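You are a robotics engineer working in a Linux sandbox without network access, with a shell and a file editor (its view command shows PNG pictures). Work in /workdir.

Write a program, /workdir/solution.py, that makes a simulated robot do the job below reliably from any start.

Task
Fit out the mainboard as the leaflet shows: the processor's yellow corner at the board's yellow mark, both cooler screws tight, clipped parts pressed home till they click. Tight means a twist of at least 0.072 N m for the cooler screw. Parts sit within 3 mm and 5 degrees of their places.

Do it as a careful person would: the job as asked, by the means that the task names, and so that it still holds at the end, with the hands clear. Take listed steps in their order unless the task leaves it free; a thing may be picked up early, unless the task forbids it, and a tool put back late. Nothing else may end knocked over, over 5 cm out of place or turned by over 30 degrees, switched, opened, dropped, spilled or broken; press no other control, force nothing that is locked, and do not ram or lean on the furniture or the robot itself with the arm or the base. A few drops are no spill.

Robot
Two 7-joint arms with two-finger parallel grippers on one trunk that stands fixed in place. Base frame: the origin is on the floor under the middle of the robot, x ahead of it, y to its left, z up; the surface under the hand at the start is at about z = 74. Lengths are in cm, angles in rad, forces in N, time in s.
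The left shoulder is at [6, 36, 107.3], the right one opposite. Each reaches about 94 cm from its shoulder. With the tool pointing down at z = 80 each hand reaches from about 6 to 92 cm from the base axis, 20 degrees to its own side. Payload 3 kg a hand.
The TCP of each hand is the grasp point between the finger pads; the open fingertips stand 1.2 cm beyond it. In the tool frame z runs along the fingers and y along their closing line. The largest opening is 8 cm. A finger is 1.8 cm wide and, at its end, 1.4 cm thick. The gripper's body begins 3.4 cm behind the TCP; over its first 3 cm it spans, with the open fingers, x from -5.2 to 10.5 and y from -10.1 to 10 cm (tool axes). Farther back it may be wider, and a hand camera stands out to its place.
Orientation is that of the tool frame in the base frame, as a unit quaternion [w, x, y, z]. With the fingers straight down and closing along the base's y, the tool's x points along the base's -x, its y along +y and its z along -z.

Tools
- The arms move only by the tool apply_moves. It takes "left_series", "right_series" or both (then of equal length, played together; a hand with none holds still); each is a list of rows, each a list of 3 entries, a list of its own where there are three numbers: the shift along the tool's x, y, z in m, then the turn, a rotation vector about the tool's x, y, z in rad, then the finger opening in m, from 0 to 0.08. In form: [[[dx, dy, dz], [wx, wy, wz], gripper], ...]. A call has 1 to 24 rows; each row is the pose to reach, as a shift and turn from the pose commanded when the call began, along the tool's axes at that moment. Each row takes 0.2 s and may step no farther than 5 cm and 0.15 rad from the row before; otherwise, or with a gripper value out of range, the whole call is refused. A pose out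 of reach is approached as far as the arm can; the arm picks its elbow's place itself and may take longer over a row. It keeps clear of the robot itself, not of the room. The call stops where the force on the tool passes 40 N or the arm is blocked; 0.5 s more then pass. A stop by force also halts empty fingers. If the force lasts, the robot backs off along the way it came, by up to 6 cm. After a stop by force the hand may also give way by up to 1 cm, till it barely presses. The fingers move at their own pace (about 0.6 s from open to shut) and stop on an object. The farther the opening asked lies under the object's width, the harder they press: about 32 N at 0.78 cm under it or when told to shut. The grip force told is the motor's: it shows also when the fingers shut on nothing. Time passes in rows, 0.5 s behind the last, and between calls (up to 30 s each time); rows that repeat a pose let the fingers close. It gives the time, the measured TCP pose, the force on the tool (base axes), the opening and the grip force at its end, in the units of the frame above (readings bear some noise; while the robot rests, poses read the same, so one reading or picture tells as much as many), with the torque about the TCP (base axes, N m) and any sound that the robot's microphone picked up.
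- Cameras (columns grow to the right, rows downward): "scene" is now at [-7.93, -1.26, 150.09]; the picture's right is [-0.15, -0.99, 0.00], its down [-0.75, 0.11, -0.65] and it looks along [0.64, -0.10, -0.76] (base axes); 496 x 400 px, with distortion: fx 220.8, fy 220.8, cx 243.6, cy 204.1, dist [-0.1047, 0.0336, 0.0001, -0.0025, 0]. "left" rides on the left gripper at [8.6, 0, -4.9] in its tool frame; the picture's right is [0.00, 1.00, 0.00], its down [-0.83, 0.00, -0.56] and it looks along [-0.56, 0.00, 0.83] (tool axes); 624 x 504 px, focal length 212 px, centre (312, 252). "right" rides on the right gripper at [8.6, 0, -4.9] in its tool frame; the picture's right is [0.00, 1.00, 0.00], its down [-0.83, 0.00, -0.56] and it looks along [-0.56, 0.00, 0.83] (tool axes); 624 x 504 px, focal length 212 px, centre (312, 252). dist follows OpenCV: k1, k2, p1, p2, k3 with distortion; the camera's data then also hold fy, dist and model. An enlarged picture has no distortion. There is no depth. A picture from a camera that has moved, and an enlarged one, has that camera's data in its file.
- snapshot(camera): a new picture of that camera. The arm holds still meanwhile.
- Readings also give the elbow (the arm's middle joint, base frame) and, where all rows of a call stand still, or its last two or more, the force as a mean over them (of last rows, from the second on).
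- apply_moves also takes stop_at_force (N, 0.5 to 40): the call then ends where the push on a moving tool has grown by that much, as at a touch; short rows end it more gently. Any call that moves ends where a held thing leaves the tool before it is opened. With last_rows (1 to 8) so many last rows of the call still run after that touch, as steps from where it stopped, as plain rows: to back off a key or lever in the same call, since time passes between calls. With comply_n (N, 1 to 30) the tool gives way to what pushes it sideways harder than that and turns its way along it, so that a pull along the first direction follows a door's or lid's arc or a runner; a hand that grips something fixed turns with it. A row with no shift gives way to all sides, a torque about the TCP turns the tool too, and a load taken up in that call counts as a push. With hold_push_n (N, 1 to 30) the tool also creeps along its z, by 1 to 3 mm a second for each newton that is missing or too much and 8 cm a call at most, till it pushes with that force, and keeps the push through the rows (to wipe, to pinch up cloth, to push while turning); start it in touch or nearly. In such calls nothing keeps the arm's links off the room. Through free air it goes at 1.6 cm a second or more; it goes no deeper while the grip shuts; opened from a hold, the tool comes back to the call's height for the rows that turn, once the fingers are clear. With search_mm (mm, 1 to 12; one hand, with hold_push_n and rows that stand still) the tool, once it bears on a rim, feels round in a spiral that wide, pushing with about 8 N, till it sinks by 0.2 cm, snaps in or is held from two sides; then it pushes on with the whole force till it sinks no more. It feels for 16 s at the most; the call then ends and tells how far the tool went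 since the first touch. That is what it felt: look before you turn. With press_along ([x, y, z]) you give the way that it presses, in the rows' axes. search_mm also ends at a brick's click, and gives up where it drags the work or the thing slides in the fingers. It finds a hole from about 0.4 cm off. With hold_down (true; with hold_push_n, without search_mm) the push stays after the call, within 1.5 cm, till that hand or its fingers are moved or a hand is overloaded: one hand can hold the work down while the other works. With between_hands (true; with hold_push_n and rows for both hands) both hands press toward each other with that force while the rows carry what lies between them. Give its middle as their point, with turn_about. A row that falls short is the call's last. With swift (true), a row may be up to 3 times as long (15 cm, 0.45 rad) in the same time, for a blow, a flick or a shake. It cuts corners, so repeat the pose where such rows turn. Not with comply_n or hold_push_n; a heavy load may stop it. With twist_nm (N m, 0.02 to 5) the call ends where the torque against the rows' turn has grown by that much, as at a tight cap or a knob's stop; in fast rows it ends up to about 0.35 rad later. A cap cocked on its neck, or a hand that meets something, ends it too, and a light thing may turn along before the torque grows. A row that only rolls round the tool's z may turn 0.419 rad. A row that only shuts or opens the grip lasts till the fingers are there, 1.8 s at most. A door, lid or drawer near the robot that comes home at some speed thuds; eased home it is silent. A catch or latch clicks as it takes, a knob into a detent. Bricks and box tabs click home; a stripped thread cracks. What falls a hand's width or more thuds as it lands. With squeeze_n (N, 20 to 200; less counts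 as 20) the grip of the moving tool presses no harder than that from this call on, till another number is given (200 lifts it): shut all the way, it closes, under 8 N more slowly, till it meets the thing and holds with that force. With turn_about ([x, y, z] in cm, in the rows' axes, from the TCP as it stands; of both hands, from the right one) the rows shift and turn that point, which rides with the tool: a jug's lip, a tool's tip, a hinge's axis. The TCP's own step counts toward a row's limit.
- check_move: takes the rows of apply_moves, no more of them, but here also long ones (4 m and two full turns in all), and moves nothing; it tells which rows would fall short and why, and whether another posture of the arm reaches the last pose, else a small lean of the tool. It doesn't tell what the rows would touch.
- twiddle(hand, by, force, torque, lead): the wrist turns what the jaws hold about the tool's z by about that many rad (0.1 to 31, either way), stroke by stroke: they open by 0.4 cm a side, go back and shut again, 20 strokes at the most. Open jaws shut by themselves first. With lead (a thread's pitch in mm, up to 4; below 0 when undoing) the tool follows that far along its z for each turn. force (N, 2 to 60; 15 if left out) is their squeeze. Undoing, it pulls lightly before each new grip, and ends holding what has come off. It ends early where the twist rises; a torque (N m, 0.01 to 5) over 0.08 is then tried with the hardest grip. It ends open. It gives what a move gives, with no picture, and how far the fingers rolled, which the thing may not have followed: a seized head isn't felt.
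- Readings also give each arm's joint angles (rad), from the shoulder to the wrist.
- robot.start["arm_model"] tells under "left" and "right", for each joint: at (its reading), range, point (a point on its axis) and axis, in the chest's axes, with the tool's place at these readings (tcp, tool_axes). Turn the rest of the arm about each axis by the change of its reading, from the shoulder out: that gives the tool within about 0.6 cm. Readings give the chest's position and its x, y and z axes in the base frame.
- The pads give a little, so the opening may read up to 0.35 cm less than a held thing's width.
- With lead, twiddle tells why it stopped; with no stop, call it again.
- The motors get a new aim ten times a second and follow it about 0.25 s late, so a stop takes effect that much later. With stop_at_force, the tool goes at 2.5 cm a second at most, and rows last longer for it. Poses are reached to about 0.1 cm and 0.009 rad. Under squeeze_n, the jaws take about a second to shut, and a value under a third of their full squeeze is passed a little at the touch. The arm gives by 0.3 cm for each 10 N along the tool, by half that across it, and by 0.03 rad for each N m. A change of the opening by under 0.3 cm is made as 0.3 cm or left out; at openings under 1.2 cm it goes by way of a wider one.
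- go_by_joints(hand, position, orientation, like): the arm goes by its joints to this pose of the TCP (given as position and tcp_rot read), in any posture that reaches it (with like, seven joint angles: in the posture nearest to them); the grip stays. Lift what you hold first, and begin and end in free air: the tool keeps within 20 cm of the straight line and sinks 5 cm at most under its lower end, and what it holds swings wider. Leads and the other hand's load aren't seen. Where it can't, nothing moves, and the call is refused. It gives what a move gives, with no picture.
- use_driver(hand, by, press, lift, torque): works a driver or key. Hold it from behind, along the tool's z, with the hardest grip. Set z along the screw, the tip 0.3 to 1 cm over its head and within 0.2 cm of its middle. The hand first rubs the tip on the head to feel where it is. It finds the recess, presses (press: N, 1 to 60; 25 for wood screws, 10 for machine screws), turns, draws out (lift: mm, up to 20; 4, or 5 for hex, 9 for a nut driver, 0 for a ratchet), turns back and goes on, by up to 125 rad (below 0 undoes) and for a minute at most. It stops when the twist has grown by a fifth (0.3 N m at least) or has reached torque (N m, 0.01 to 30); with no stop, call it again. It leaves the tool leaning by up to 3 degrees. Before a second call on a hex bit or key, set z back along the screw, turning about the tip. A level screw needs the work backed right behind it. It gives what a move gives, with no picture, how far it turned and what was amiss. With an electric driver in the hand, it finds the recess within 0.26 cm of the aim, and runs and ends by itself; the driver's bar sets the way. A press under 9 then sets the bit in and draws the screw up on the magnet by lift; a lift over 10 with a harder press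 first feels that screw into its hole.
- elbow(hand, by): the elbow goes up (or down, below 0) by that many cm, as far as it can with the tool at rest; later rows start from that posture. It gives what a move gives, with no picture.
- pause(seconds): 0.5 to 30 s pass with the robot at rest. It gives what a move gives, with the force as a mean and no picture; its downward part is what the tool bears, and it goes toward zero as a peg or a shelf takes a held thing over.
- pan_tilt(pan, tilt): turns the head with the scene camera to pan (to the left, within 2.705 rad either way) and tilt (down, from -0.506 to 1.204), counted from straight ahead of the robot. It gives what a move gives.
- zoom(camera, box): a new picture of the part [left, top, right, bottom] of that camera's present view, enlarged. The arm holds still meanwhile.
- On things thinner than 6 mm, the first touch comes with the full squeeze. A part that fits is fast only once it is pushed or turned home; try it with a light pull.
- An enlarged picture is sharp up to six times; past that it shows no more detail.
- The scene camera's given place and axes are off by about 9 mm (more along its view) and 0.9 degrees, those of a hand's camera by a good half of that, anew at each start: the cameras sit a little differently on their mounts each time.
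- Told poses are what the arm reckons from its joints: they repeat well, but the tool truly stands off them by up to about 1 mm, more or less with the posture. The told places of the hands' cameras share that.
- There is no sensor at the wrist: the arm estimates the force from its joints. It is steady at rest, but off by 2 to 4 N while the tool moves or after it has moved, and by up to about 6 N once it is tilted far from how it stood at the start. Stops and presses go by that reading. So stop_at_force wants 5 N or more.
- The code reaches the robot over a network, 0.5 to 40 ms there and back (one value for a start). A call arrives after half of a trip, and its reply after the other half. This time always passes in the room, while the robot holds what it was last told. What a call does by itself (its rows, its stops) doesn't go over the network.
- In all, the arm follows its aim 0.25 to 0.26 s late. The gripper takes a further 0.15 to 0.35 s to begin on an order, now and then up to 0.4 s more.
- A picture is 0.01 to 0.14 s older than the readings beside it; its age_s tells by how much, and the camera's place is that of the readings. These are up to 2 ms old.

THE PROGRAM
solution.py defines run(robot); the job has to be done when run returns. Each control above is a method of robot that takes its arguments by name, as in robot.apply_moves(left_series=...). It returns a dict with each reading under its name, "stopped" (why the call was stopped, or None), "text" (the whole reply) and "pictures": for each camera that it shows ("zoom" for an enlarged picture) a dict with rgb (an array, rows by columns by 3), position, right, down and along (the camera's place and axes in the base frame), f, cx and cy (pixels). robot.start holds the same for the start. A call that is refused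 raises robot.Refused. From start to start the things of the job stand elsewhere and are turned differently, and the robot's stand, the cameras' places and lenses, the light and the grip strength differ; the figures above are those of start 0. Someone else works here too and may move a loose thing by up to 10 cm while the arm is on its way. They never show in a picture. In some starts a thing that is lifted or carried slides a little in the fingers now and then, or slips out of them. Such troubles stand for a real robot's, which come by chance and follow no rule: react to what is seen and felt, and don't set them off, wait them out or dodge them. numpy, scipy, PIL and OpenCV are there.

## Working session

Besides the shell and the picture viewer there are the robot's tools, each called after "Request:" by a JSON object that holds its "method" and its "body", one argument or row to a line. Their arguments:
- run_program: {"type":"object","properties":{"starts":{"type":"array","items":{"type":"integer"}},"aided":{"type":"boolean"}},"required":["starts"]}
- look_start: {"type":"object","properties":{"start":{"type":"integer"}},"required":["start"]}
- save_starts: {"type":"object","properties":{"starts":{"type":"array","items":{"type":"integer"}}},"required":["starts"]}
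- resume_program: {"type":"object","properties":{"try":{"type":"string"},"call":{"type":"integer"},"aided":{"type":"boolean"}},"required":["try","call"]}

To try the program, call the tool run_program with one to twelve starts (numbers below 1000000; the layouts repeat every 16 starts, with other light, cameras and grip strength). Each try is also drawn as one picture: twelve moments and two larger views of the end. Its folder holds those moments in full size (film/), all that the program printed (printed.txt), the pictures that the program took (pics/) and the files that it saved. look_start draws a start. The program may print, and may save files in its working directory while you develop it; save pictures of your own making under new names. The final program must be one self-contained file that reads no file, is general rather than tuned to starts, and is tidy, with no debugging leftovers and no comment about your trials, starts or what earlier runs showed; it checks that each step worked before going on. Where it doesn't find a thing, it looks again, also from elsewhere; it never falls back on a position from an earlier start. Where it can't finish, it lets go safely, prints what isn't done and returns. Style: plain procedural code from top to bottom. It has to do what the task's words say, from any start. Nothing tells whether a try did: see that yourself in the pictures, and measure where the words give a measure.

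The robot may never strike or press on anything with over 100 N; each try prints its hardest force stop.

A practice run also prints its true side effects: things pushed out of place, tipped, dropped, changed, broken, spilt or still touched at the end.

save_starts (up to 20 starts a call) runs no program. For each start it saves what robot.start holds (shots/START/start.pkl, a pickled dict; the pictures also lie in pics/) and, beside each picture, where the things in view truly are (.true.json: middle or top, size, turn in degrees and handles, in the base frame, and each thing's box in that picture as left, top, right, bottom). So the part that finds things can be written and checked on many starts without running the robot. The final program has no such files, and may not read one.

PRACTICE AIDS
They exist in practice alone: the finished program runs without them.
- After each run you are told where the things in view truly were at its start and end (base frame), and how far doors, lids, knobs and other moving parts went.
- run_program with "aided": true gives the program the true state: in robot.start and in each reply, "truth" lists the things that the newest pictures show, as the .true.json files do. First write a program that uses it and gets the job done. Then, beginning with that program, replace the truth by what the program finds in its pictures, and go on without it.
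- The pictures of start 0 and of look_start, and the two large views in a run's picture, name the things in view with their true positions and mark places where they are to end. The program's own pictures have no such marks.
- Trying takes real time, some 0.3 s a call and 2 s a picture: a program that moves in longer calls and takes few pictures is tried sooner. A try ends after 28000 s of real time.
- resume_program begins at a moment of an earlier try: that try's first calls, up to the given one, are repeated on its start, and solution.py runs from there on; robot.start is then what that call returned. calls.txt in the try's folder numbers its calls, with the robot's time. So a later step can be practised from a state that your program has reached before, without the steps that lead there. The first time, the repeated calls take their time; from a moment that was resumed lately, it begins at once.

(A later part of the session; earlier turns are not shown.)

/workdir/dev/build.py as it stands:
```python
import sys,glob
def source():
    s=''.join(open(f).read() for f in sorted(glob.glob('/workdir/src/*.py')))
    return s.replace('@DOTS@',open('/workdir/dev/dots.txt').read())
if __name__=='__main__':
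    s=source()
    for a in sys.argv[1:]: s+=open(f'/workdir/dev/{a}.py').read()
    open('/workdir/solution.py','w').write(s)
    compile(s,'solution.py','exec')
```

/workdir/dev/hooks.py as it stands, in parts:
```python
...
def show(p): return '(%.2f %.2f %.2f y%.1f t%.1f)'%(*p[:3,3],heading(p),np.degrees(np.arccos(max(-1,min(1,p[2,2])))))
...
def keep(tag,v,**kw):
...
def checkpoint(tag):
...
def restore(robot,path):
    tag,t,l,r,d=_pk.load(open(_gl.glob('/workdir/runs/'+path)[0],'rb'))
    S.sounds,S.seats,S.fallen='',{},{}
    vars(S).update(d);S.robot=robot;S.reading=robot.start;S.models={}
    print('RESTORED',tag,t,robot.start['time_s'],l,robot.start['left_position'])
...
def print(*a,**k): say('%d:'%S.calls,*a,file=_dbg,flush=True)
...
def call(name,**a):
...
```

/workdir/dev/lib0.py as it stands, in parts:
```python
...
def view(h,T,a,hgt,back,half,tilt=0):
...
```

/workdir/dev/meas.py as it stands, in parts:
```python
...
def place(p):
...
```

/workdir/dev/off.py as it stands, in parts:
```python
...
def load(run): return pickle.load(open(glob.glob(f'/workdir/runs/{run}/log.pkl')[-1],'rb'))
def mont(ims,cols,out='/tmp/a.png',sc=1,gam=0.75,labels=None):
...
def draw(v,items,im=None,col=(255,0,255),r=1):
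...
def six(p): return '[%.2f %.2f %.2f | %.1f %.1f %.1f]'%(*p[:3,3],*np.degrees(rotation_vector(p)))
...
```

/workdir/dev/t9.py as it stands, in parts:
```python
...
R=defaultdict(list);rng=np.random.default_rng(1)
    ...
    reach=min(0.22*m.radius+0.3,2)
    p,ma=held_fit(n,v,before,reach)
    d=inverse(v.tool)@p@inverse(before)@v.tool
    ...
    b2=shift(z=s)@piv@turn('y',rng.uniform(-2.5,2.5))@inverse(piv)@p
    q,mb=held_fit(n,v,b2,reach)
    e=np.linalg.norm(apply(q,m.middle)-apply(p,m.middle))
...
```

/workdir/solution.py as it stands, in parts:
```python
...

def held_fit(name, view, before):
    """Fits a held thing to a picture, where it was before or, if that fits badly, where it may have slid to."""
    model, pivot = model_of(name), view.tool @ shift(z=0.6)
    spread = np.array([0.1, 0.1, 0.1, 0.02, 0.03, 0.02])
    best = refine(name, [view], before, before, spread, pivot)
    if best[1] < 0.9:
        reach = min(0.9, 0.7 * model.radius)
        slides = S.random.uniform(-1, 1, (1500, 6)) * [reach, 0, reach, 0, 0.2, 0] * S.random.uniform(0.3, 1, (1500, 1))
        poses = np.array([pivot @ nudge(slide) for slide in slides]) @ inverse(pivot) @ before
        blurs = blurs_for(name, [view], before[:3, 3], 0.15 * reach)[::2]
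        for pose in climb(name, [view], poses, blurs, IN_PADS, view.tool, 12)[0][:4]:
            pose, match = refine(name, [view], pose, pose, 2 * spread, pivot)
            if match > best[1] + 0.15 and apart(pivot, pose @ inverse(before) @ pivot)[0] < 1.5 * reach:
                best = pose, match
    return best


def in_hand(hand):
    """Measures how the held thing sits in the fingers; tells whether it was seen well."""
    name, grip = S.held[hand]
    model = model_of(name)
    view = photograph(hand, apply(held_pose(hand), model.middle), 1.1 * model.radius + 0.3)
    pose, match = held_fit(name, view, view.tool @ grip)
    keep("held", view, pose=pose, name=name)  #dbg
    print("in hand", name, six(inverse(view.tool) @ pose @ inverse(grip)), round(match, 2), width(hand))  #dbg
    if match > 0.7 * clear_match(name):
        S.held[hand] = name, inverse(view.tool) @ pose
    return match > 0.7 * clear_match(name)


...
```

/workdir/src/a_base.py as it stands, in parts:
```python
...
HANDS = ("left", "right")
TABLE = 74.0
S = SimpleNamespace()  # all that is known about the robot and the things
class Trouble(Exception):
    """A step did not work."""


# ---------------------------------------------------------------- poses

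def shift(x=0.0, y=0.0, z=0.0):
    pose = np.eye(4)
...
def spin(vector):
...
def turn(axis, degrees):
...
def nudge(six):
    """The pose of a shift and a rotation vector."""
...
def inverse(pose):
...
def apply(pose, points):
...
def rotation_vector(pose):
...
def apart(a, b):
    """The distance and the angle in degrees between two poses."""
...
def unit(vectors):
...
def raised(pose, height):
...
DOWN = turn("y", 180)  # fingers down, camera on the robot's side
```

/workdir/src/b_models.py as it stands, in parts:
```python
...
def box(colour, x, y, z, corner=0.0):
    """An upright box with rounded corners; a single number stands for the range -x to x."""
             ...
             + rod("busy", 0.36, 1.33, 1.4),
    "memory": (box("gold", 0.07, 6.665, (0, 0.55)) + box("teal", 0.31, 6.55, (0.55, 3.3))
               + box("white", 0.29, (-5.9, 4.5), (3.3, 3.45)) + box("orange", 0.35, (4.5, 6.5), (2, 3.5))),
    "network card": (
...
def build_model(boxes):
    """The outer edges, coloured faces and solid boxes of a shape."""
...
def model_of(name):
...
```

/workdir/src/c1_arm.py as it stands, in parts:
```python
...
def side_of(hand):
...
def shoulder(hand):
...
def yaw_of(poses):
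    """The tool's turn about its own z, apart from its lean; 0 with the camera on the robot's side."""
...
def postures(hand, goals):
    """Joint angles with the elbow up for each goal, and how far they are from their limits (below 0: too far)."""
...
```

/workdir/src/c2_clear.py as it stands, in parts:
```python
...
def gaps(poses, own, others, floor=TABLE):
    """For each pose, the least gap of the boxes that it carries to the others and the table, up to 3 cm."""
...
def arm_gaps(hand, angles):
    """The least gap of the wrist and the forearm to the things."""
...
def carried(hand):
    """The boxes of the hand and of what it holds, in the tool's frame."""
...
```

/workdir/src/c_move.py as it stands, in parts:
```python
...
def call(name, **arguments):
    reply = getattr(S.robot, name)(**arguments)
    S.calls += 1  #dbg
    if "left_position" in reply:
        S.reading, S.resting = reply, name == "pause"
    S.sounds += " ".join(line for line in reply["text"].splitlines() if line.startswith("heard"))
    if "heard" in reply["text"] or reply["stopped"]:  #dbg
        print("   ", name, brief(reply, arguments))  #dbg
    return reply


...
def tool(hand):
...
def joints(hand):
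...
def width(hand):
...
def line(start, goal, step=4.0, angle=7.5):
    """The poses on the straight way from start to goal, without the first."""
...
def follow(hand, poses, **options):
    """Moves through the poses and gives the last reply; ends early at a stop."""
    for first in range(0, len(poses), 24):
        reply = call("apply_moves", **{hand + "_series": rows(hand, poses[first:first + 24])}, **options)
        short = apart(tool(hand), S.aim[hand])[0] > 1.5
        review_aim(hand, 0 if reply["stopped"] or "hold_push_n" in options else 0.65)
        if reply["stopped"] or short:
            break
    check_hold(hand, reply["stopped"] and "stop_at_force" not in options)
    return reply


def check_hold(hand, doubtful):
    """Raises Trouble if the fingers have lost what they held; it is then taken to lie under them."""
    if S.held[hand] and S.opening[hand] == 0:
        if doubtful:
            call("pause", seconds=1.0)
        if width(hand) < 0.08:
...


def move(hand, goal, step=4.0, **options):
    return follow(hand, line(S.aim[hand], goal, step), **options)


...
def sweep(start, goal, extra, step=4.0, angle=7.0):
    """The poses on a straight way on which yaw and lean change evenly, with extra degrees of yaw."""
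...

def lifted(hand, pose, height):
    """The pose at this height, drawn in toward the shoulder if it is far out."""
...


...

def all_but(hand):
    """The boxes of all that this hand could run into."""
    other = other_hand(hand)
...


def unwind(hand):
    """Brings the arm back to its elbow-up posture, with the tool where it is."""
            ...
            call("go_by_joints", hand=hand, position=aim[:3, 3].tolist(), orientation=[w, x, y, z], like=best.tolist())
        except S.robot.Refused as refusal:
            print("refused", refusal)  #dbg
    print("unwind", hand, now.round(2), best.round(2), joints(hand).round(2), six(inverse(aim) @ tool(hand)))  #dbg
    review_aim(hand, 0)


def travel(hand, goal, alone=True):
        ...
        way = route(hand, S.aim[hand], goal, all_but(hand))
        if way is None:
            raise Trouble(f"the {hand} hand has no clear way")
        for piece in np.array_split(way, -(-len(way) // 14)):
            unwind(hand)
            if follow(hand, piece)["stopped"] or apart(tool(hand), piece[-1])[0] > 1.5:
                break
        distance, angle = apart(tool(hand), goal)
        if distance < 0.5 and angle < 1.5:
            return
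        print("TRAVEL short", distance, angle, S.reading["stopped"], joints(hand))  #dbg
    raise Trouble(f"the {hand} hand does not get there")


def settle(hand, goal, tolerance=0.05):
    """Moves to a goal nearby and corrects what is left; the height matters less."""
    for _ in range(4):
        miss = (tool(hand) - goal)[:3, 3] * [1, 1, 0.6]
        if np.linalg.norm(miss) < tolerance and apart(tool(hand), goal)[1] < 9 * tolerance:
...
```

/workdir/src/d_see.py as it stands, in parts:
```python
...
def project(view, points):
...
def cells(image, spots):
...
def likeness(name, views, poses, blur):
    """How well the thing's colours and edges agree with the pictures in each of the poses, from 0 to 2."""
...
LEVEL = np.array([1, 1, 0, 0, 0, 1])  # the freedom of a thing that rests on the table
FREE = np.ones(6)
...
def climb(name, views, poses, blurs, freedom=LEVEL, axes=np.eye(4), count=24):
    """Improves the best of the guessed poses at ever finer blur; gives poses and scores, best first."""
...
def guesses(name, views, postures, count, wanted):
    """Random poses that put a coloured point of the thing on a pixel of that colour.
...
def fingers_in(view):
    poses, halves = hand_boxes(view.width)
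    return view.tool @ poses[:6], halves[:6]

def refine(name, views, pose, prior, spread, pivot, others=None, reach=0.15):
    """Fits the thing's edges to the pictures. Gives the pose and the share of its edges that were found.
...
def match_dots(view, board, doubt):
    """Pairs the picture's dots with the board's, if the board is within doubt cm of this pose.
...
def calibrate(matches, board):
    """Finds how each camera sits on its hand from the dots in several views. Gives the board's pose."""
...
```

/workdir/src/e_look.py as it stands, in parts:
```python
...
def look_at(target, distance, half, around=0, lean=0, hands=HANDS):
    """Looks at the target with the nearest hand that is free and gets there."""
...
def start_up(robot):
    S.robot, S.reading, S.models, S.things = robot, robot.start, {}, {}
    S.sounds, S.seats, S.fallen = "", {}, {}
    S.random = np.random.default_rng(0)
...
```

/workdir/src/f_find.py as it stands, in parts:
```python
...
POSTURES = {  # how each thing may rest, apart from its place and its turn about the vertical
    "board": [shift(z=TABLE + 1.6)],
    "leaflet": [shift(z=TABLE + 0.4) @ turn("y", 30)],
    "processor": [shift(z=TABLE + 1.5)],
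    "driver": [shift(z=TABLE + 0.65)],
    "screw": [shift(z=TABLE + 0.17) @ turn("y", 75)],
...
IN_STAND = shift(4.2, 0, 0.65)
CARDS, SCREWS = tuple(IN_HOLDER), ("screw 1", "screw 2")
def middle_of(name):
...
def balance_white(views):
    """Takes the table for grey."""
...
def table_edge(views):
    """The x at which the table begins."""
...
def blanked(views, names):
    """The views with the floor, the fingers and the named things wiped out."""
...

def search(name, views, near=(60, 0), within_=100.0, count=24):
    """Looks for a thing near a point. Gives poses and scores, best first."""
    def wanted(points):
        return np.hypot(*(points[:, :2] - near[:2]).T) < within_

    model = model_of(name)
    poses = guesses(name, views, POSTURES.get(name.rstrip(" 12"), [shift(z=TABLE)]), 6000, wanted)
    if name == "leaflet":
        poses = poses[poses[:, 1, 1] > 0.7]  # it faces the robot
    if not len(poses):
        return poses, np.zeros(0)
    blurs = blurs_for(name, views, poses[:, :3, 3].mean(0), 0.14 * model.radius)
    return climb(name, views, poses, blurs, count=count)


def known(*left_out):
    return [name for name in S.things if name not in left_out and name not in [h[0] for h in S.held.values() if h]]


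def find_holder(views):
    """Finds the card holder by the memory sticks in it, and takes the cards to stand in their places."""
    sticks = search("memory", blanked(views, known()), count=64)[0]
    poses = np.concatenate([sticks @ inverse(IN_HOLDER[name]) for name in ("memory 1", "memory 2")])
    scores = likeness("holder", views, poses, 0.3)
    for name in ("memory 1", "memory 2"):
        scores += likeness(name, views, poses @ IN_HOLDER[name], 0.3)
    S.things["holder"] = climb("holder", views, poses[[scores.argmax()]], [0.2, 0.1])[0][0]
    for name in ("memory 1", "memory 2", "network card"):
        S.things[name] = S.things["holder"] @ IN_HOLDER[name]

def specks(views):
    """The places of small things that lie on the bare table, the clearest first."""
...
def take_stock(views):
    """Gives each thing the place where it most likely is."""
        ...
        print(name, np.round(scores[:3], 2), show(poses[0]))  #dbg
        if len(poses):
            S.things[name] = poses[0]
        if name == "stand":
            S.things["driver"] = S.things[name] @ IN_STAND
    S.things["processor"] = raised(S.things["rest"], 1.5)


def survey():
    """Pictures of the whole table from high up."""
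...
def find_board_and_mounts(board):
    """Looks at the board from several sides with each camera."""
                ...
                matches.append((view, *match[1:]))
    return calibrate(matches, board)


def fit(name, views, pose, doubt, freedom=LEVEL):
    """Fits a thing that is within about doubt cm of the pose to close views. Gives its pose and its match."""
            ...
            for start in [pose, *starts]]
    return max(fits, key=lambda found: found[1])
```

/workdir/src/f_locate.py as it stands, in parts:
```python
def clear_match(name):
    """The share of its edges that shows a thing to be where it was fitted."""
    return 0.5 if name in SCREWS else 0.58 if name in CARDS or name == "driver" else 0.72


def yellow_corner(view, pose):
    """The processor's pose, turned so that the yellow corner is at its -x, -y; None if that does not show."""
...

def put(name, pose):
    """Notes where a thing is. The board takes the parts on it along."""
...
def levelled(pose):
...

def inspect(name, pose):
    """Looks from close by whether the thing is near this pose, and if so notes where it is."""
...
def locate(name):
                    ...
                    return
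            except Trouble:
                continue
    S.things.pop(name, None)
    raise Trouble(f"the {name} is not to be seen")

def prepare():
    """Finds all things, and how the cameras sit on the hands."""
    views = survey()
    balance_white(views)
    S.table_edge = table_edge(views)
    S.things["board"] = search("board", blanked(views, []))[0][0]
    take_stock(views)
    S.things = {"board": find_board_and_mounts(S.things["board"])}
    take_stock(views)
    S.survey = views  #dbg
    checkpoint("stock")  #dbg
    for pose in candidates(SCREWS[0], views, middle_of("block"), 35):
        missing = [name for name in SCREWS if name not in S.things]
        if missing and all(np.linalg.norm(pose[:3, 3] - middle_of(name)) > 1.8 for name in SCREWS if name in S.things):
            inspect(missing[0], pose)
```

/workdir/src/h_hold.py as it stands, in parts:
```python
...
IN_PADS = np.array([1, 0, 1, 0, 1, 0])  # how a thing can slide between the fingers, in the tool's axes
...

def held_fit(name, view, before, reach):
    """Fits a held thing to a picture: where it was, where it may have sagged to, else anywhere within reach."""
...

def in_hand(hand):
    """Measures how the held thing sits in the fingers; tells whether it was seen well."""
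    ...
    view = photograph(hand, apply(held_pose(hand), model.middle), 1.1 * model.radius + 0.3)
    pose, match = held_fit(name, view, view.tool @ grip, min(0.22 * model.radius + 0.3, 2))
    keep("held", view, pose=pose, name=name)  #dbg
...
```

View /tmp/a.png

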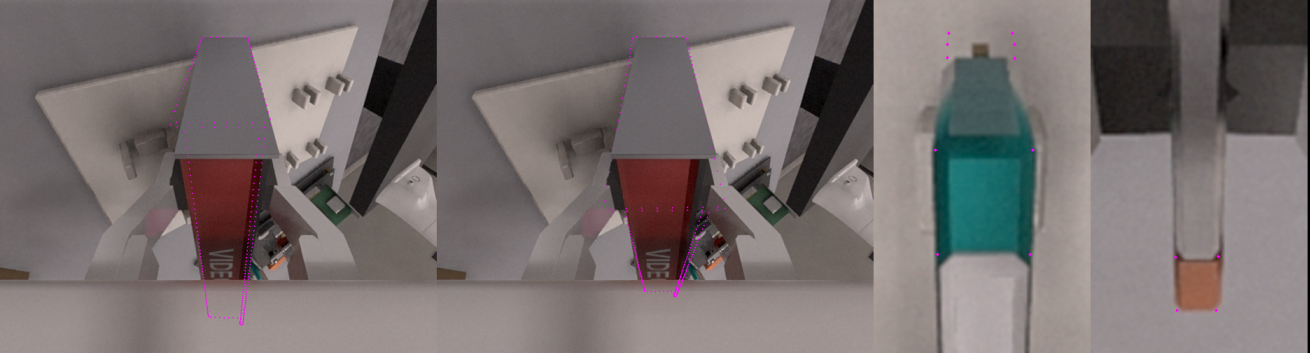

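```bash
cd /workdir && python3 - <<'E'
def sub(f,a,b,n=1):
    s=open(f).read(); assert s.count(a)>=1,(f,a); open(f,'w').write(s.replace(a,b,n))
sub('src/d_see.py','return view.tool @ poses[:6], halves[:6]','return view.tool @ poses[:7], halves[:7]')
E
cat > /tmp/t.py <<'E'
exec(open('/workdir/dev/off.py').read())
L=[l for l in load('036_start149') if l['tag']=='held']
n='video card';m=model_of(n);ims=[]
for c in (734,739):
  l=[l for l in L if l['call']==c][0];S.mount=l['mount'];S.balance=l['balance'];v=l['view']
  g=inverse(shift(-1.24,-0.925,5.73)@DOWN)
  for k in range(4):
    p,ma=held_fit(n,v,v.tool@g,2);print(ma,six(inverse(v.tool)@p@inverse(g)),apply(inverse(v.tool)@p,m.middle))
  q=v.tool@shift(.2,0,-1.3)@g;q,mb=refine(n,[v],q,q,np.array([.2,.2,.2,.04,.06,.04]),v.tool);print('true',mb,six(inverse(v.tool)@q@inverse(g)),[likeness(n,[v],np.array([q,p]),b) for b in (.24,.1)])
  ims+=[draw(v,[(n,p)],r=.7),draw(v,[(n,q)],r=.7)]
mont(ims,4,sc=.55)
E
python3 /tmp/t.py
```

```text
0.34860934621346173 [0.04 0.09 0.41 | 0.0 -0.1 0.6] [-2.936 -0.     2.758]
0.34860934621346173 [0.04 0.09 0.41 | 0.0 -0.1 0.6] [-2.936 -0.     2.758]
0.34860934621346173 [0.04 0.09 0.41 | 0.0 -0.1 0.6] [-2.936 -0.     2.758]
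0.34860934621346173 [0.04 0.09 0.41 | 0.0 -0.1 0.6] [-2.936 -0.     2.758]
true 0.7893795703276605 [0.29 0.03 -1.48 | -0.1 -0.6 0.5] [array([0.654, 0.755]), array([0.685, 0.757])]
0.38702150167950167 [0.07 0.09 0.41 | 0.0 0.0 0.7] [-2.9   -0.001  2.762]
0.38702150167950167 [0.07 0.09 0.41 | 0.0 0.0 0.7] [-2.9   -0.001  2.762]
0.38702150167950167 [0.07 0.09 0.41 | 0.0 0.0 0.7] [-2.9   -0.001  2.762]
0.38702150167950167 [0.07 0.09 0.41 | 0.0 0.0 0.7] [-2.9   -0.001  2.762]
true 0.77498242945181 [0.26 0.04 -1.44 | -0.0 -0.4 0.6] [array([0.708, 0.759]), array([0.741, 0.721])]
```

```bash
cd /workdir && python3 - <<'E'
s=open('src/h_hold.py').read()
a=s.index('def held_fit');b=s.index('def in_hand')
s=s[:a]+'''def held_fit(name, view, before):
    """Fits a held thing to a picture: where it was, where it may have sagged to, else wherever it fits."""
    pivot, spread = view.tool @ shift(z=0.6), np.array([0.1, 0.1, 0.1, 0.02, 0.03, 0.02])
    best = refine(name, [view], before, before, spread, pivot)
    sag = unit(-view.tool[2, :3] * IN_PADS[:3])
    reach = 0.2 * model_of(name).radius + 0.2
    near = [shift(*depth * sag) for depth in (0.13, 0.26, 0.4)]
    far = [nudge(slide) for slide in S.random.uniform(-1, 1, (120, 6)) * [0.6 * reach, 0, reach, 0, 0.12, 0]]
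    for good, slides, gain, looser in ((0.93, near, 0.04, 1), (0.66, far, 0.17, 2)):
        if best[1] < good:
            starts = pivot @ np.array(slides) @ inverse(pivot) @ before
            fits = [refine(name, [view], start, start, spread * looser, pivot, reach=0.15 * looser) for start in starts]
            best = max([best] + [found for found in fits if found[1] > best[1] + gain], key=lambda found: found[1])
    return best


'''+s[b:]
s=s.replace('held_fit(name, view, view.tool @ grip, min(0.22 * model.radius + 0.3, 2))','held_fit(name, view, view.tool @ grip)')
open('src/h_hold.py','w').write(s)
E
sed -i 's/,2);print(ma/);print(ma/' /tmp/t.py; time python3 /tmp/t.py
sed -i 's/,before,reach)/,before)/; s/,b2,reach)/,b2)/' dev/t9.py
cat > /tmp/m.py <<'E'
exec(open('/workdir/dev/off.py').read())
L=[l for r in ('036_start149','036_start147','036_start144') for l in load(r) if l.get('name',l['tag']).startswith('memory') and l.get('pose') is not None]
def test(boxes,label):
    S.models={'memory':build_model(boxes)};R={}
    for l in L:
        S.mount=l['mount'];v=l['view'];p=l['pose']
        q,m=refine('memory',[v],p,p,np.array([.1,.1,.1,.02,.03,.02]),p)
        r=[m,(inverse(p)@q)[2,3]]
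        if l['tag']=='held': r.append(max(refine('memory',[v],s,s,np.array([.1,.1,.1,.02,.03,.02]),v.tool@shift(z=.6))[1] for s in [raised(p,-.4),raised(p,-.6),raised(p,.4)]))
        R.setdefault(l['tag'][:4],[]).append(r)
    print(label,{k:np.mean(r,0).round(2).tolist() for k,r in R.items()})
def mem(g=.07,t=.31,w=.29,o=.35,tt=3.3,wt=3.45,ot=3.5,c=0,tl=6.55,wl=5.9,ol=6.5,b=.55):
    return (box("gold", g, 6.665, (0, b)) + box("teal", t, tl, (b, tt),c)+ box("white", w, (-wl, 4.5), (tt, wt),c) + box("orange", o, (4.5, ol), (2, ot),c))
test(mem(),'base')
for k,vs in dict(t=(.27,.29,.33),w=(.2,.23,.26,.31),o=(.29,.32,.38),tt=(3.2,3.38),wt=(3.4,3.55),c=(.08,),tl=(6.5,6.6),wl=(5.8,6.0),ol=(6.4,6.6),b=(.5,.65),g=(.06,.085)).items():
    for x in vs: test(mem(**{k:x}),f'{k}={x}')
E
python3 /tmp/m.py
```

```text
0.7972180186016063 [0.34 0.02 -1.55 | -0.3 -0.9 0.3] [-2.669 -0.042  0.753]
0.8002114401270805 [0.34 0.02 -1.55 | -0.3 -0.9 0.3] [-2.664 -0.041  0.753]
0.7975936210290575 [0.36 0.02 -1.59 | -0.4 -1.1 0.3] [-2.66  -0.048  0.71 ]
0.7019579296912768 [0.29 0.02 -1.55 | -0.4 -0.2 0.4] [-2.693 -0.043  0.797]
true 0.7893795703276605 [0.29 0.03 -1.48 | -0.1 -0.6 0.5] [array([0.654, 0.644]), array([0.685, 0.651])]
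0.7833985422352336 [0.07 0.09 -1.29 | 0.0 -0.4 0.8] [-2.92  -0.018  1.044]
0.7734238501865455 [0.07 0.08 -1.30 | 0.0 -0.6 0.9] [-2.924 -0.027  1.026]
0.6779547721356453 [0.55 0.03 -1.49 | 0.7 1.6 -0.4] [-2.351 -0.043  0.947]
0.7827838282638349 [0.28 0.03 -1.47 | -0.2 -0.5 0.5] [-2.707 -0.049  0.853]
true 0.77498242945181 [0.26 0.04 -1.44 | -0.0 -0.4 0.6] [array([0.708, 0.689]), array([0.767, 0.746])]
base {'memo': [0.81, -0.0], 'held': [0.8, 0.03, 0.77], 'afte': [0.78, 0.02]}
t=0.27 {'memo': [0.83, 0.0], 'held': [0.74, 0.02, 0.72], 'afte': [0.74, 0.0]}
t=0.29 {'memo': [0.82, -0.0], 'held': [0.73, 0.02, 0.73], 'afte': [0.74, 0.0]}
t=0.33 {'memo': [0.8, -0.01], 'held': [0.84, 0.02, 0.77], 'afte': [0.85, 0.01]}
w=0.2 {'memo': [0.8, 0.01], 'held': [0.8, 0.02, 0.75], 'afte': [0.8, 0.01]}
w=0.23 {'memo': [0.8, -0.0], 'held': [0.72, 0.01, 0.69], 'afte': [0.73, 0.0]}
w=0.26 {'memo': [0.73, 0.0], 'held': [0.68, 0.03, 0.73], 'afte': [0.71, 0.01]}
w=0.31 {'memo': [0.81, -0.01], 'held': [0.79, 0.01, 0.7], 'afte': [0.79, 0.0]}
o=0.29 {'memo': [0.78, -0.0], 'held': [0.78, 0.03, 0.75], 'afte': [0.75, 0.01]}
o=0.32 {'memo': [0.78, -0.0], 'held': [0.8, 0.03, 0.76], 'afte': [0.77, 0.01]}
o=0.38 {'memo': [0.78, -0.01], 'held': [0.78, 0.03, 0.76], 'afte': [0.77, 0.0]}
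tt=3.2 {'memo': [0.81, -0.0], 'held': [0.77, 0.03, 0.77], 'afte': [0.76, 0.01]}
tt=3.38 {'memo': [0.83, -0.01], 'held': [0.8, 0.03, 0.77], 'afte': [0.8, 0.02]}
wt=3.4 {'memo': [0.85, 0.0], 'held': [0.8, 0.04, 0.77], 'afte': [0.79, 0.02]}
wt=3.55 {'memo': [0.77, -0.02], 'held': [0.79, 0.01, 0.77], 'afte': [0.79, 0.0]}
c=0.08 {'memo': [0.77, -0.01], 'held': [0.76, 0.01, 0.75], 'afte': [0.77, -0.02]}
tl=6.5 {'memo': [0.77, 0.0], 'held': [0.8, 0.03, 0.76], 'afte': [0.79, 0.02]}
tl=6.6 {'memo': [0.8, -0.01], 'held': [0.78, 0.03, 0.8], 'afte': [0.8, 0.01]}
wl=5.8 {'memo': [0.79, 0.0], 'held': [0.81, 0.03, 0.76], 'afte': [0.8, 0.02]}
wl=6.0 {'memo': [0.78, -0.0], 'held': [0.8, 0.03, 0.78], 'afte': [0.78, 0.01]}
ol=6.4 {'memo': [0.8, 0.0], 'held': [0.8, 0.03, 0.77], 'afte': [0.77, 0.02]}
ol=6.6 {'memo': [0.79, -0.01], 'held': [0.79, 0.02, 0.76], 'afte': [0.78, 0.02]}
b=0.5 {'memo': [0.77, -0.0], 'held': [0.79, 0.03, 0.77], 'afte': [0.79, 0.02]}
b=0.65 {'memo': [0.81, -0.01], 'held': [0.8, 0.03, 0.77], 'afte': [0.8, 0.01]}
g=0.06 {'memo': [0.81, -0.0], 'held': [0.8, 0.03, 0.77], 'afte': [0.78, 0.02]}
g=0.085 {'memo': [0.81, -0.0], 'held': [0.8, 0.03, 0.76], 'afte': [0.8, 0.02]}
real	0m8.506s
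user	0m8.486s
sys	0m0.204s
```

```bash
cd /workdir && grep -h "TRAVEL short" runs/036_start14[45689]/debug.txt runs/035*/debug.txt | cut -c1-160 | head; python3 - <<'E'
def sub(f,a,b,n=1):
    s=open(f).read(); assert s.count(a)>=1,(f,a); open(f,'w').write(s.replace(a,b,n))
def between(f,a,b,new):
    s=open(f).read();i=s.index(a);j=s.index(b,i) if b else len(s);open(f,'w').write(s[:i]+new+s[j:])
sub('src/b_models.py','box("teal", 0.31, 6.55, (0.55, 3.3))','box("teal", 0.33, 6.55, (0.55, 3.33))')
sub('src/b_models.py','(-5.9, 4.5), (3.3, 3.45))','(-5.85, 4.5), (3.33, 3.42))')
sub('src/a_base.py','''    """A step did not work."""
''','''    """A step did not work."""


class NoWay(Trouble):
    """A hand cannot get somewhere."""
''')
f='src/c_move.py'
sub(f,'''    reply = getattr(S.robot, name)(**arguments)
''','''    try:
        reply = getattr(S.robot, name)(**arguments)
    except S.robot.Refused as refusal:
        S.aim = {hand: tool(hand) for hand in HANDS}
        raise NoWay(f"{name} was refused: {refusal}") from refusal
''')
sub(f,'check_hold(hand, reply["stopped"] and "stop_at_force" not in options)','check_hold(hand)')
between(f,'def check_hold','def move(','''def check_hold(hand):
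    """Raises Trouble if the fingers have lost what they held; it is then to be looked for under them."""
    if S.held[hand] and S.opening[hand] == 0:
        if "left the tool" in (S.reading["stopped"] or "") or S.reading[hand + "_gripper_force"] < 8:
            call("pause", seconds=1.0)
        if width(hand) < 0.08:
            (name, grip), S.held[hand] = S.held[hand], None
            S.lost[name] = tool(hand) @ grip
            del S.things[name]
            raise Trouble(f"the {name} has slipped out of the fingers")


''')
between(f,'def lifted','def all_but','''def lifted(hand, pose, height, upright):
    """The pose at this height, drawn in toward the shoulder if it is far out; if upright, with less lean."""
    way = pose[:3, 3] - 20 * pose[:3, 2] - shoulder(hand)
    back = min(max(np.hypot(*way[:2]) - 70, 0), 0.7 * (height - pose[2, 3]))
    lean = rotation_vector(pose @ inverse(turn("z", yaw_of(pose)) @ DOWN))
    lean *= upright * min((height - pose[2, 3]) / 10, 1)
    return shift(*-back * unit(way[:2]), height - pose[2, 3]) @ pose @ spin(-lean @ pose[:3, :3])


def ways_between(hand, start, goal):
    """Ways that rise from the start, cross over and sink to the goal; the plainest first."""
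    base = max(start[2, 3], goal[2, 3])
    leaning = max(start[2, 2], goal[2, 2]) > -0.94
    for detour in (False, True):
        for height in [base + rise for rise in (0, 3, 7, 12, 19, 28) if base + rise < 116]:
            for upright in (False, True)[:1 + leaning]:
                first, last = lifted(hand, start, height, upright), lifted(hand, goal, height, upright)
                via = [shift(55, 22 * side_of(hand), max(height, 92)) @ DOWN] if detour else []
                for extra in (0, 360, -360):
                    way = sweep(start, first, 0, 3) if height > start[2, 3] else []
                    for a, b in zip([first] + via, via + [last]):
                        way += sweep(a, b, extra if b is last else 0)
                    way += sweep(last, goal, 0, 2.5) if height > goal[2, 3] else []
                    if len(way) < 120:
                        yield way


def route(hand, start, goal, others):
    """The lowest way to the goal that the arm can go and that keeps clear; None if there is none."""
    own = carried(hand)
    ends = gaps([start, goal], own, others)
    for way in ways_between(hand, start, goal):
        fine = np.array([p for a, b in zip([start] + way, way) for p in line(a, b, 1.5, 4)])
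        leeway = [end + 0.3 * np.linalg.norm(fine[:, :2, 3] - pose[:2, 3], axis=1) - 0.15
                  for end, pose in zip(ends, (start, goal))]
        if (gaps(fine, own, others) < np.minimum(np.min(leeway, 0), 1.5)).any():
            continue
        angles, room = postures(hand, [start] + way)
        angles[0, 6] = joints(hand)[6] if abs(angles[0, 6] - joints(hand)[6]) > 3 else angles[0, 6]
        if (room[2:] > -0.02).all() and np.abs(np.diff(angles[:, 6])).max() < 2.5 \\
                and (arm_gaps(hand, angles) > 0).all():
            return way
    return None


''')
sub(f,'''        except S.robot.Refused as refusal:
            print("refused", refusal)  #dbg
''','''        except NoWay:
            return
''')
between(f,'''        if way is None:
            raise Trouble(f"the {hand} hand has no''','def settle','''        if way is None:
            raise NoWay(f"the {hand} hand has no clear way")
        for piece in np.array_split(way, -(-len(way) // 14)):
            unwind(hand)
            if "force" in (follow(hand, piece)["stopped"] or ""):
                S.bumped = True
                raise Trouble(f"the {hand} hand has met something")
            if apart(tool(hand), piece[-1])[0] > 1.5:
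                break
        distance, angle = apart(tool(hand), goal)
        if distance < 0.5 and angle < 1.5:
            return
        print("TRAVEL short", distance, angle, S.reading["stopped"], joints(hand))  #dbg
    raise NoWay(f"the {hand} hand does not get there")


''')
f='src/e_look.py'
sub(f,'''            except Trouble:
                continue
    raise Trouble("no camera''','''            except NoWay:
                continue
    raise NoWay("no camera''')
sub(f,'S.sounds, S.seats, S.fallen = "", {}, {}','S.sounds, S.seats, S.lost, S.tight, S.bumped = "", {}, {}, [], False')
sub('dev/hooks.py',"S.sounds,S.seats,S.fallen='',{},{}","S.sounds,S.seats,S.lost,S.tight,S.bumped='',{},{},[],False")

f='src/f_find.py'
sub(f,'''def search(name, views, near=(60, 0), within_=100.0, count=24):
    """Looks for a thing near a point. Gives poses and scores, best first."""
    def wanted(points):
        return np.hypot(*(points[:, :2] - near[:2]).T) < within_

    model = model_of(name)
    poses = guesses(name, views, POSTURES.get(name.rstrip(" 12"), [shift(z=TABLE)]), 6000, wanted)
''','''def resting(name, pose, height=TABLE):
    """The pose with the thing's middle over the origin and its lowest point at this height."""
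    model = model_of(name)
    return shift(*-apply(pose, model.middle)[:2], height - apply(pose, model.edge)[:, 2].min()) @ pose


def tumbled(name, last):
    """Postures in which a thing may have landed: as it last was or on any side, aslant, on top of things."""
    sides = [np.eye(4), turn("x", 180), turn("x", 90), turn("x", -90), turn("y", 90), turn("y", -90)]
    depths = np.repeat(model_of(name).half[::-1], 2)
    sides = [side for side, depth in zip(sides, depths) if depth < 2.1 * depths.min()]
    sides = POSTURES["screw"] if name in SCREWS else sides + [last] * (len(sides) // 2)
    return [resting(name, spin(S.random.normal(size=3) * S.random.choice([0, 0.1, 0.25])) @ sides[k % len(sides)],
                    TABLE + S.random.choice([0, 0, 1.6, 1.6, 2.3, S.random.uniform(0, 5.5)])) for k in range(300)]


def search(name, views, near=(60, 0), within_=100.0, count=24, last=None):
    """Looks for a thing near a point; with its last pose, in any posture. Gives poses and scores, best first."""
    def wanted(points):
        return np.hypot(*(points[:, :2] - near[:2]).T) < within_

    model = model_of(name)
    if last is None:
        poses = guesses(name, views, POSTURES.get(name.rstrip(" 12"), [shift(z=TABLE)]), 6000, wanted)
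    else:
        poses = guesses(name, views, tumbled(name, last), 40000, wanted)
''')
sub(f,'return climb(name, views, poses, blurs, count=count)','return climb(name, views, poses, blurs, LEVEL if last is None else FREE, count=count)')
sub(f,'''        if len(poses):
            S.things[name] = poses[0]
        if name == "stand":
            S.things["driver"] = S.things[name] @ IN_STAND
    S.things["processor"] = raised(S.things["rest"], 1.5)
''','''        if not len(poses):
            raise Trouble(f"the {name} is not to be seen")
        S.things[name] = poses[0]
        if name == "stand":
            poses = np.array([poses[0], poses[0] @ turn("z", 180)])
            S.things[name] = poses[likeness("driver", views, poses @ IN_STAND, 0.4).argmax()]
            S.things["driver"] = S.things[name] @ IN_STAND
    S.things["processor"] = raised(S.things["rest"], 1.5)


def renew_stock(views):
    """Notes the new places of the loose things that the views show to have moved."""
    for name in known("board", "leaflet", *SCREWS, *S.seats):
        alike = [other for other in known(name) if other[:-1] == name[:-1]]
        poses, scores = search(name, blanked(views, ["board"] + alike), middle_of(name), 12 + model_of(name).radius)
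        blur = 0.05 * model_of(name).radius
        if len(poses) and np.diff(likeness(name, views, np.array([S.things[name], poses[0]]), blur)) > 0.35:
            print("moved", name, show(S.things[name]), show(poses[0]))  #dbg
            S.things[name] = poses[0]
''')
sub(f,'''    return calibrate(matches, board)
''','''    if min(sum(view.hand == hand for view, _, _ in matches) for hand in HANDS) < 2:
        raise Trouble("the board's dots are not to be seen")
    return calibrate(matches, board)
''')
sub(f,'    return max(fits, key=lambda found: found[1])\n','    return max(fits, key=lambda found: found[1] + 0.06 * (found is fits[0]))\n')

f='src/f_locate.py'
between(f,'def inspect','def prepare','''def inspect(name, pose, level=True):
    """Looks from close by whether the thing is near this pose. Gives the pose that fits best and its match.

    If the thing is thought to rest level, one picture may do.
    """
    model = model_of(name)
    target, views = apply(pose, model.middle), []
    if name == "board":
        match = match_dots(look_at(target, 20, 9), pose, 1.5)
        return (levelled(match[0]), 1) if match else (pose, 0)
    for around, lean, freedom in ((0, 0, LEVEL if level else FREE), (-70, 20, FREE)):
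        views.append(look_at(target, 11 + model.radius, 1.2 * model.radius + 2, around, lean))
        guess = pose
        if name in SCREWS and pose[2, 2] < 0.9 and level:
            guess = [*search(name, blanked(views, known(name)), target, 2.5)[0], pose][0]
        found, match = fit(name, views, guess, 0.1 if name in SCREWS else 0.4, freedom)
        keep(name, views[-1], pose=found)  #dbg
        print("inspect", name, show(pose), show(found), round(match, 2), likeness(name, views, found[None], 0.05))  #dbg
        if name == "processor" and found[2, 2] > 0.3:
            found, match = yellow_corner(views[-1], found, match)
        if match < 0.25 or match > clear_match(name) and level and name != "video card":
            break
    return found, match


def candidates(name, views, near, radius):
    """The poses near a point at which the views suggest the thing to rest as usual, the likeliest first."""
    if name not in SCREWS:
        carriers = {"processor": "rest", "driver": "stand"}.get(name, "holder" if name in CARDS else None)
        poses, scores = search(name, blanked(views, known(name, carriers)), near, radius)
        return list(poses[scores > 0.55][:3])
    lying = [shift(*place[:2]) @ shift(-0.65) @ POSTURES["screw"][0] for place in specks(views)]
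    standing = [S.things["block"] @ shift(x, 0, 0.8) for x in (-1.8, 1.8)]
    return [pose for pose in lying[:3] + standing + lying[3:10] if np.linalg.norm(pose[:2, 3] - near[:2]) < radius]


def is_other(name, pose):
    """Whether this is where the other thing of the same kind is."""
    return any(np.linalg.norm(apply(pose, model_of(name).middle) - middle_of(other)) < 1.2
               for other in known(name) if other[:-1] == name[:-1])


def look_for(name, views, near, radius, last):
    """Inspects the places that the views suggest. Gives the best pose and its match."""
    poses = [(pose, True) for pose in candidates(name, views, near, radius)]
    if last is not None and name != "board":
        poses += [(pose, False) for pose in search(name, blanked(views, []), near, radius, 48, last)[0][:5]]
        poses.sort(key=lambda pair: -likeness(name, views, pair[0][None], 0.04 * model_of(name).radius)[0] - 0.1 * pair[1])
    best = None, 0
    for pose, level in [pair for pair in poses if not is_other(name, pair[0])][:8 if name in SCREWS else 4]:
        S.things[name] = pose
        try:
            found, match = inspect(name, pose, level)
        except NoWay:
            continue
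        finally:
            del S.things[name]
        if match > best[1] and not is_other(name, found):
            best = found, match
        if best[1] > max(clear_match(name), 0.68):
            break
    return best


def locate(name):
    """Measures where a thing is. If it is not where it was, looks round that place and then everywhere."""
    if name in S.things:
        pose, match = inspect(name, S.things[name], S.things[name][2, 2] > 0.999 or name in SCREWS + CARDS)
        if match > clear_match(name):
            return put(name, pose)
        S.lost[name] = S.things.pop(name)
    last, size = S.lost.get(name), model_of(name).radius
    near = middle_of("block") if last is None else np.append(apply(last, model_of(name).middle)[:2], TABLE + 1)
    for radius in ([] if last is None else [10 + size]) + [100]:
        if radius < 100:
            turned = S.random.uniform(-20, 20)
            views = [look_at(near, 16 + radius, radius, turned + around, lean)
                     for around, lean in ((0, 0), (-70, 20), (-40, -20))]
            [keep("wide", view) for view in views]  #dbg
        else:
            views = survey()
            renew_stock(views)
        pose, match = look_for(name, views, near, radius, last)
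        if match > 0.85 * clear_match(name):
            S.lost.pop(name, None)
            return put(name, pose)
    raise Trouble(f"the {name} is not to be seen")


''')
between(f,'def yellow_corner','def put(','''def yellow_corner(view, pose, match):
    """The processor's pose, turned so that the yellow corner is at its -x, -y; a poor match if that does not show."""
    image = cv2.GaussianBlur(view.rgb.astype(np.float32), (0, 0), 2) * S.balance[view.hand]
    poses = [pose @ turn("z", 90 * k) for k in range(4)]
    red, green, blue = image[cells(image, project(view, [apply(p, [-1.25, -1.25, 0.44]) for p in poses]))].T
    yellow = (np.minimum(red, green) - blue) / (red + 10)
    print("yellow", yellow)  #dbg
    return poses[yellow.argmax()], match if yellow.max() > np.sort(yellow)[-2] + 0.15 else min(match, 0.4)


''')
between(f,'def prepare',None,'''def prepare():
    """Finds all things, and how the cameras sit on the hands."""
    S.things = {}
    views = survey()
    balance_white(views)
    S.table_edge = table_edge(views)
    boards = search("board", blanked(views, []))[0]
    if not len(boards):
        raise Trouble("the board is not to be seen")
    S.things["board"] = boards[0]
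    take_stock(views)
    S.things = {"board": find_board_and_mounts(S.things["board"])}
    take_stock(views)
    S.survey = views  #dbg
    checkpoint("stock")  #dbg
    for pose in candidates(SCREWS[0], views, middle_of("block"), 35):
        missing = [name for name in SCREWS if name not in S.things]
        if missing and not is_other(missing[0], pose):
            try:
                pose, match = inspect(missing[0], pose)
            except NoWay:
                continue
            if match > clear_match(missing[0]) and not is_other(missing[0], pose):
                put(missing[0], pose)
''')
sub(f,'return 0.5 if name in SCREWS else','return 0.58 if name in SCREWS else')
sub(f,'return 0.58 if name in SCREWS else 0.58 if name in CARDS or name == "driver" else 0.72','return 0.58 if name in SCREWS + CARDS + ("driver",) else 0.72')
E
```

```text
(no output)
```

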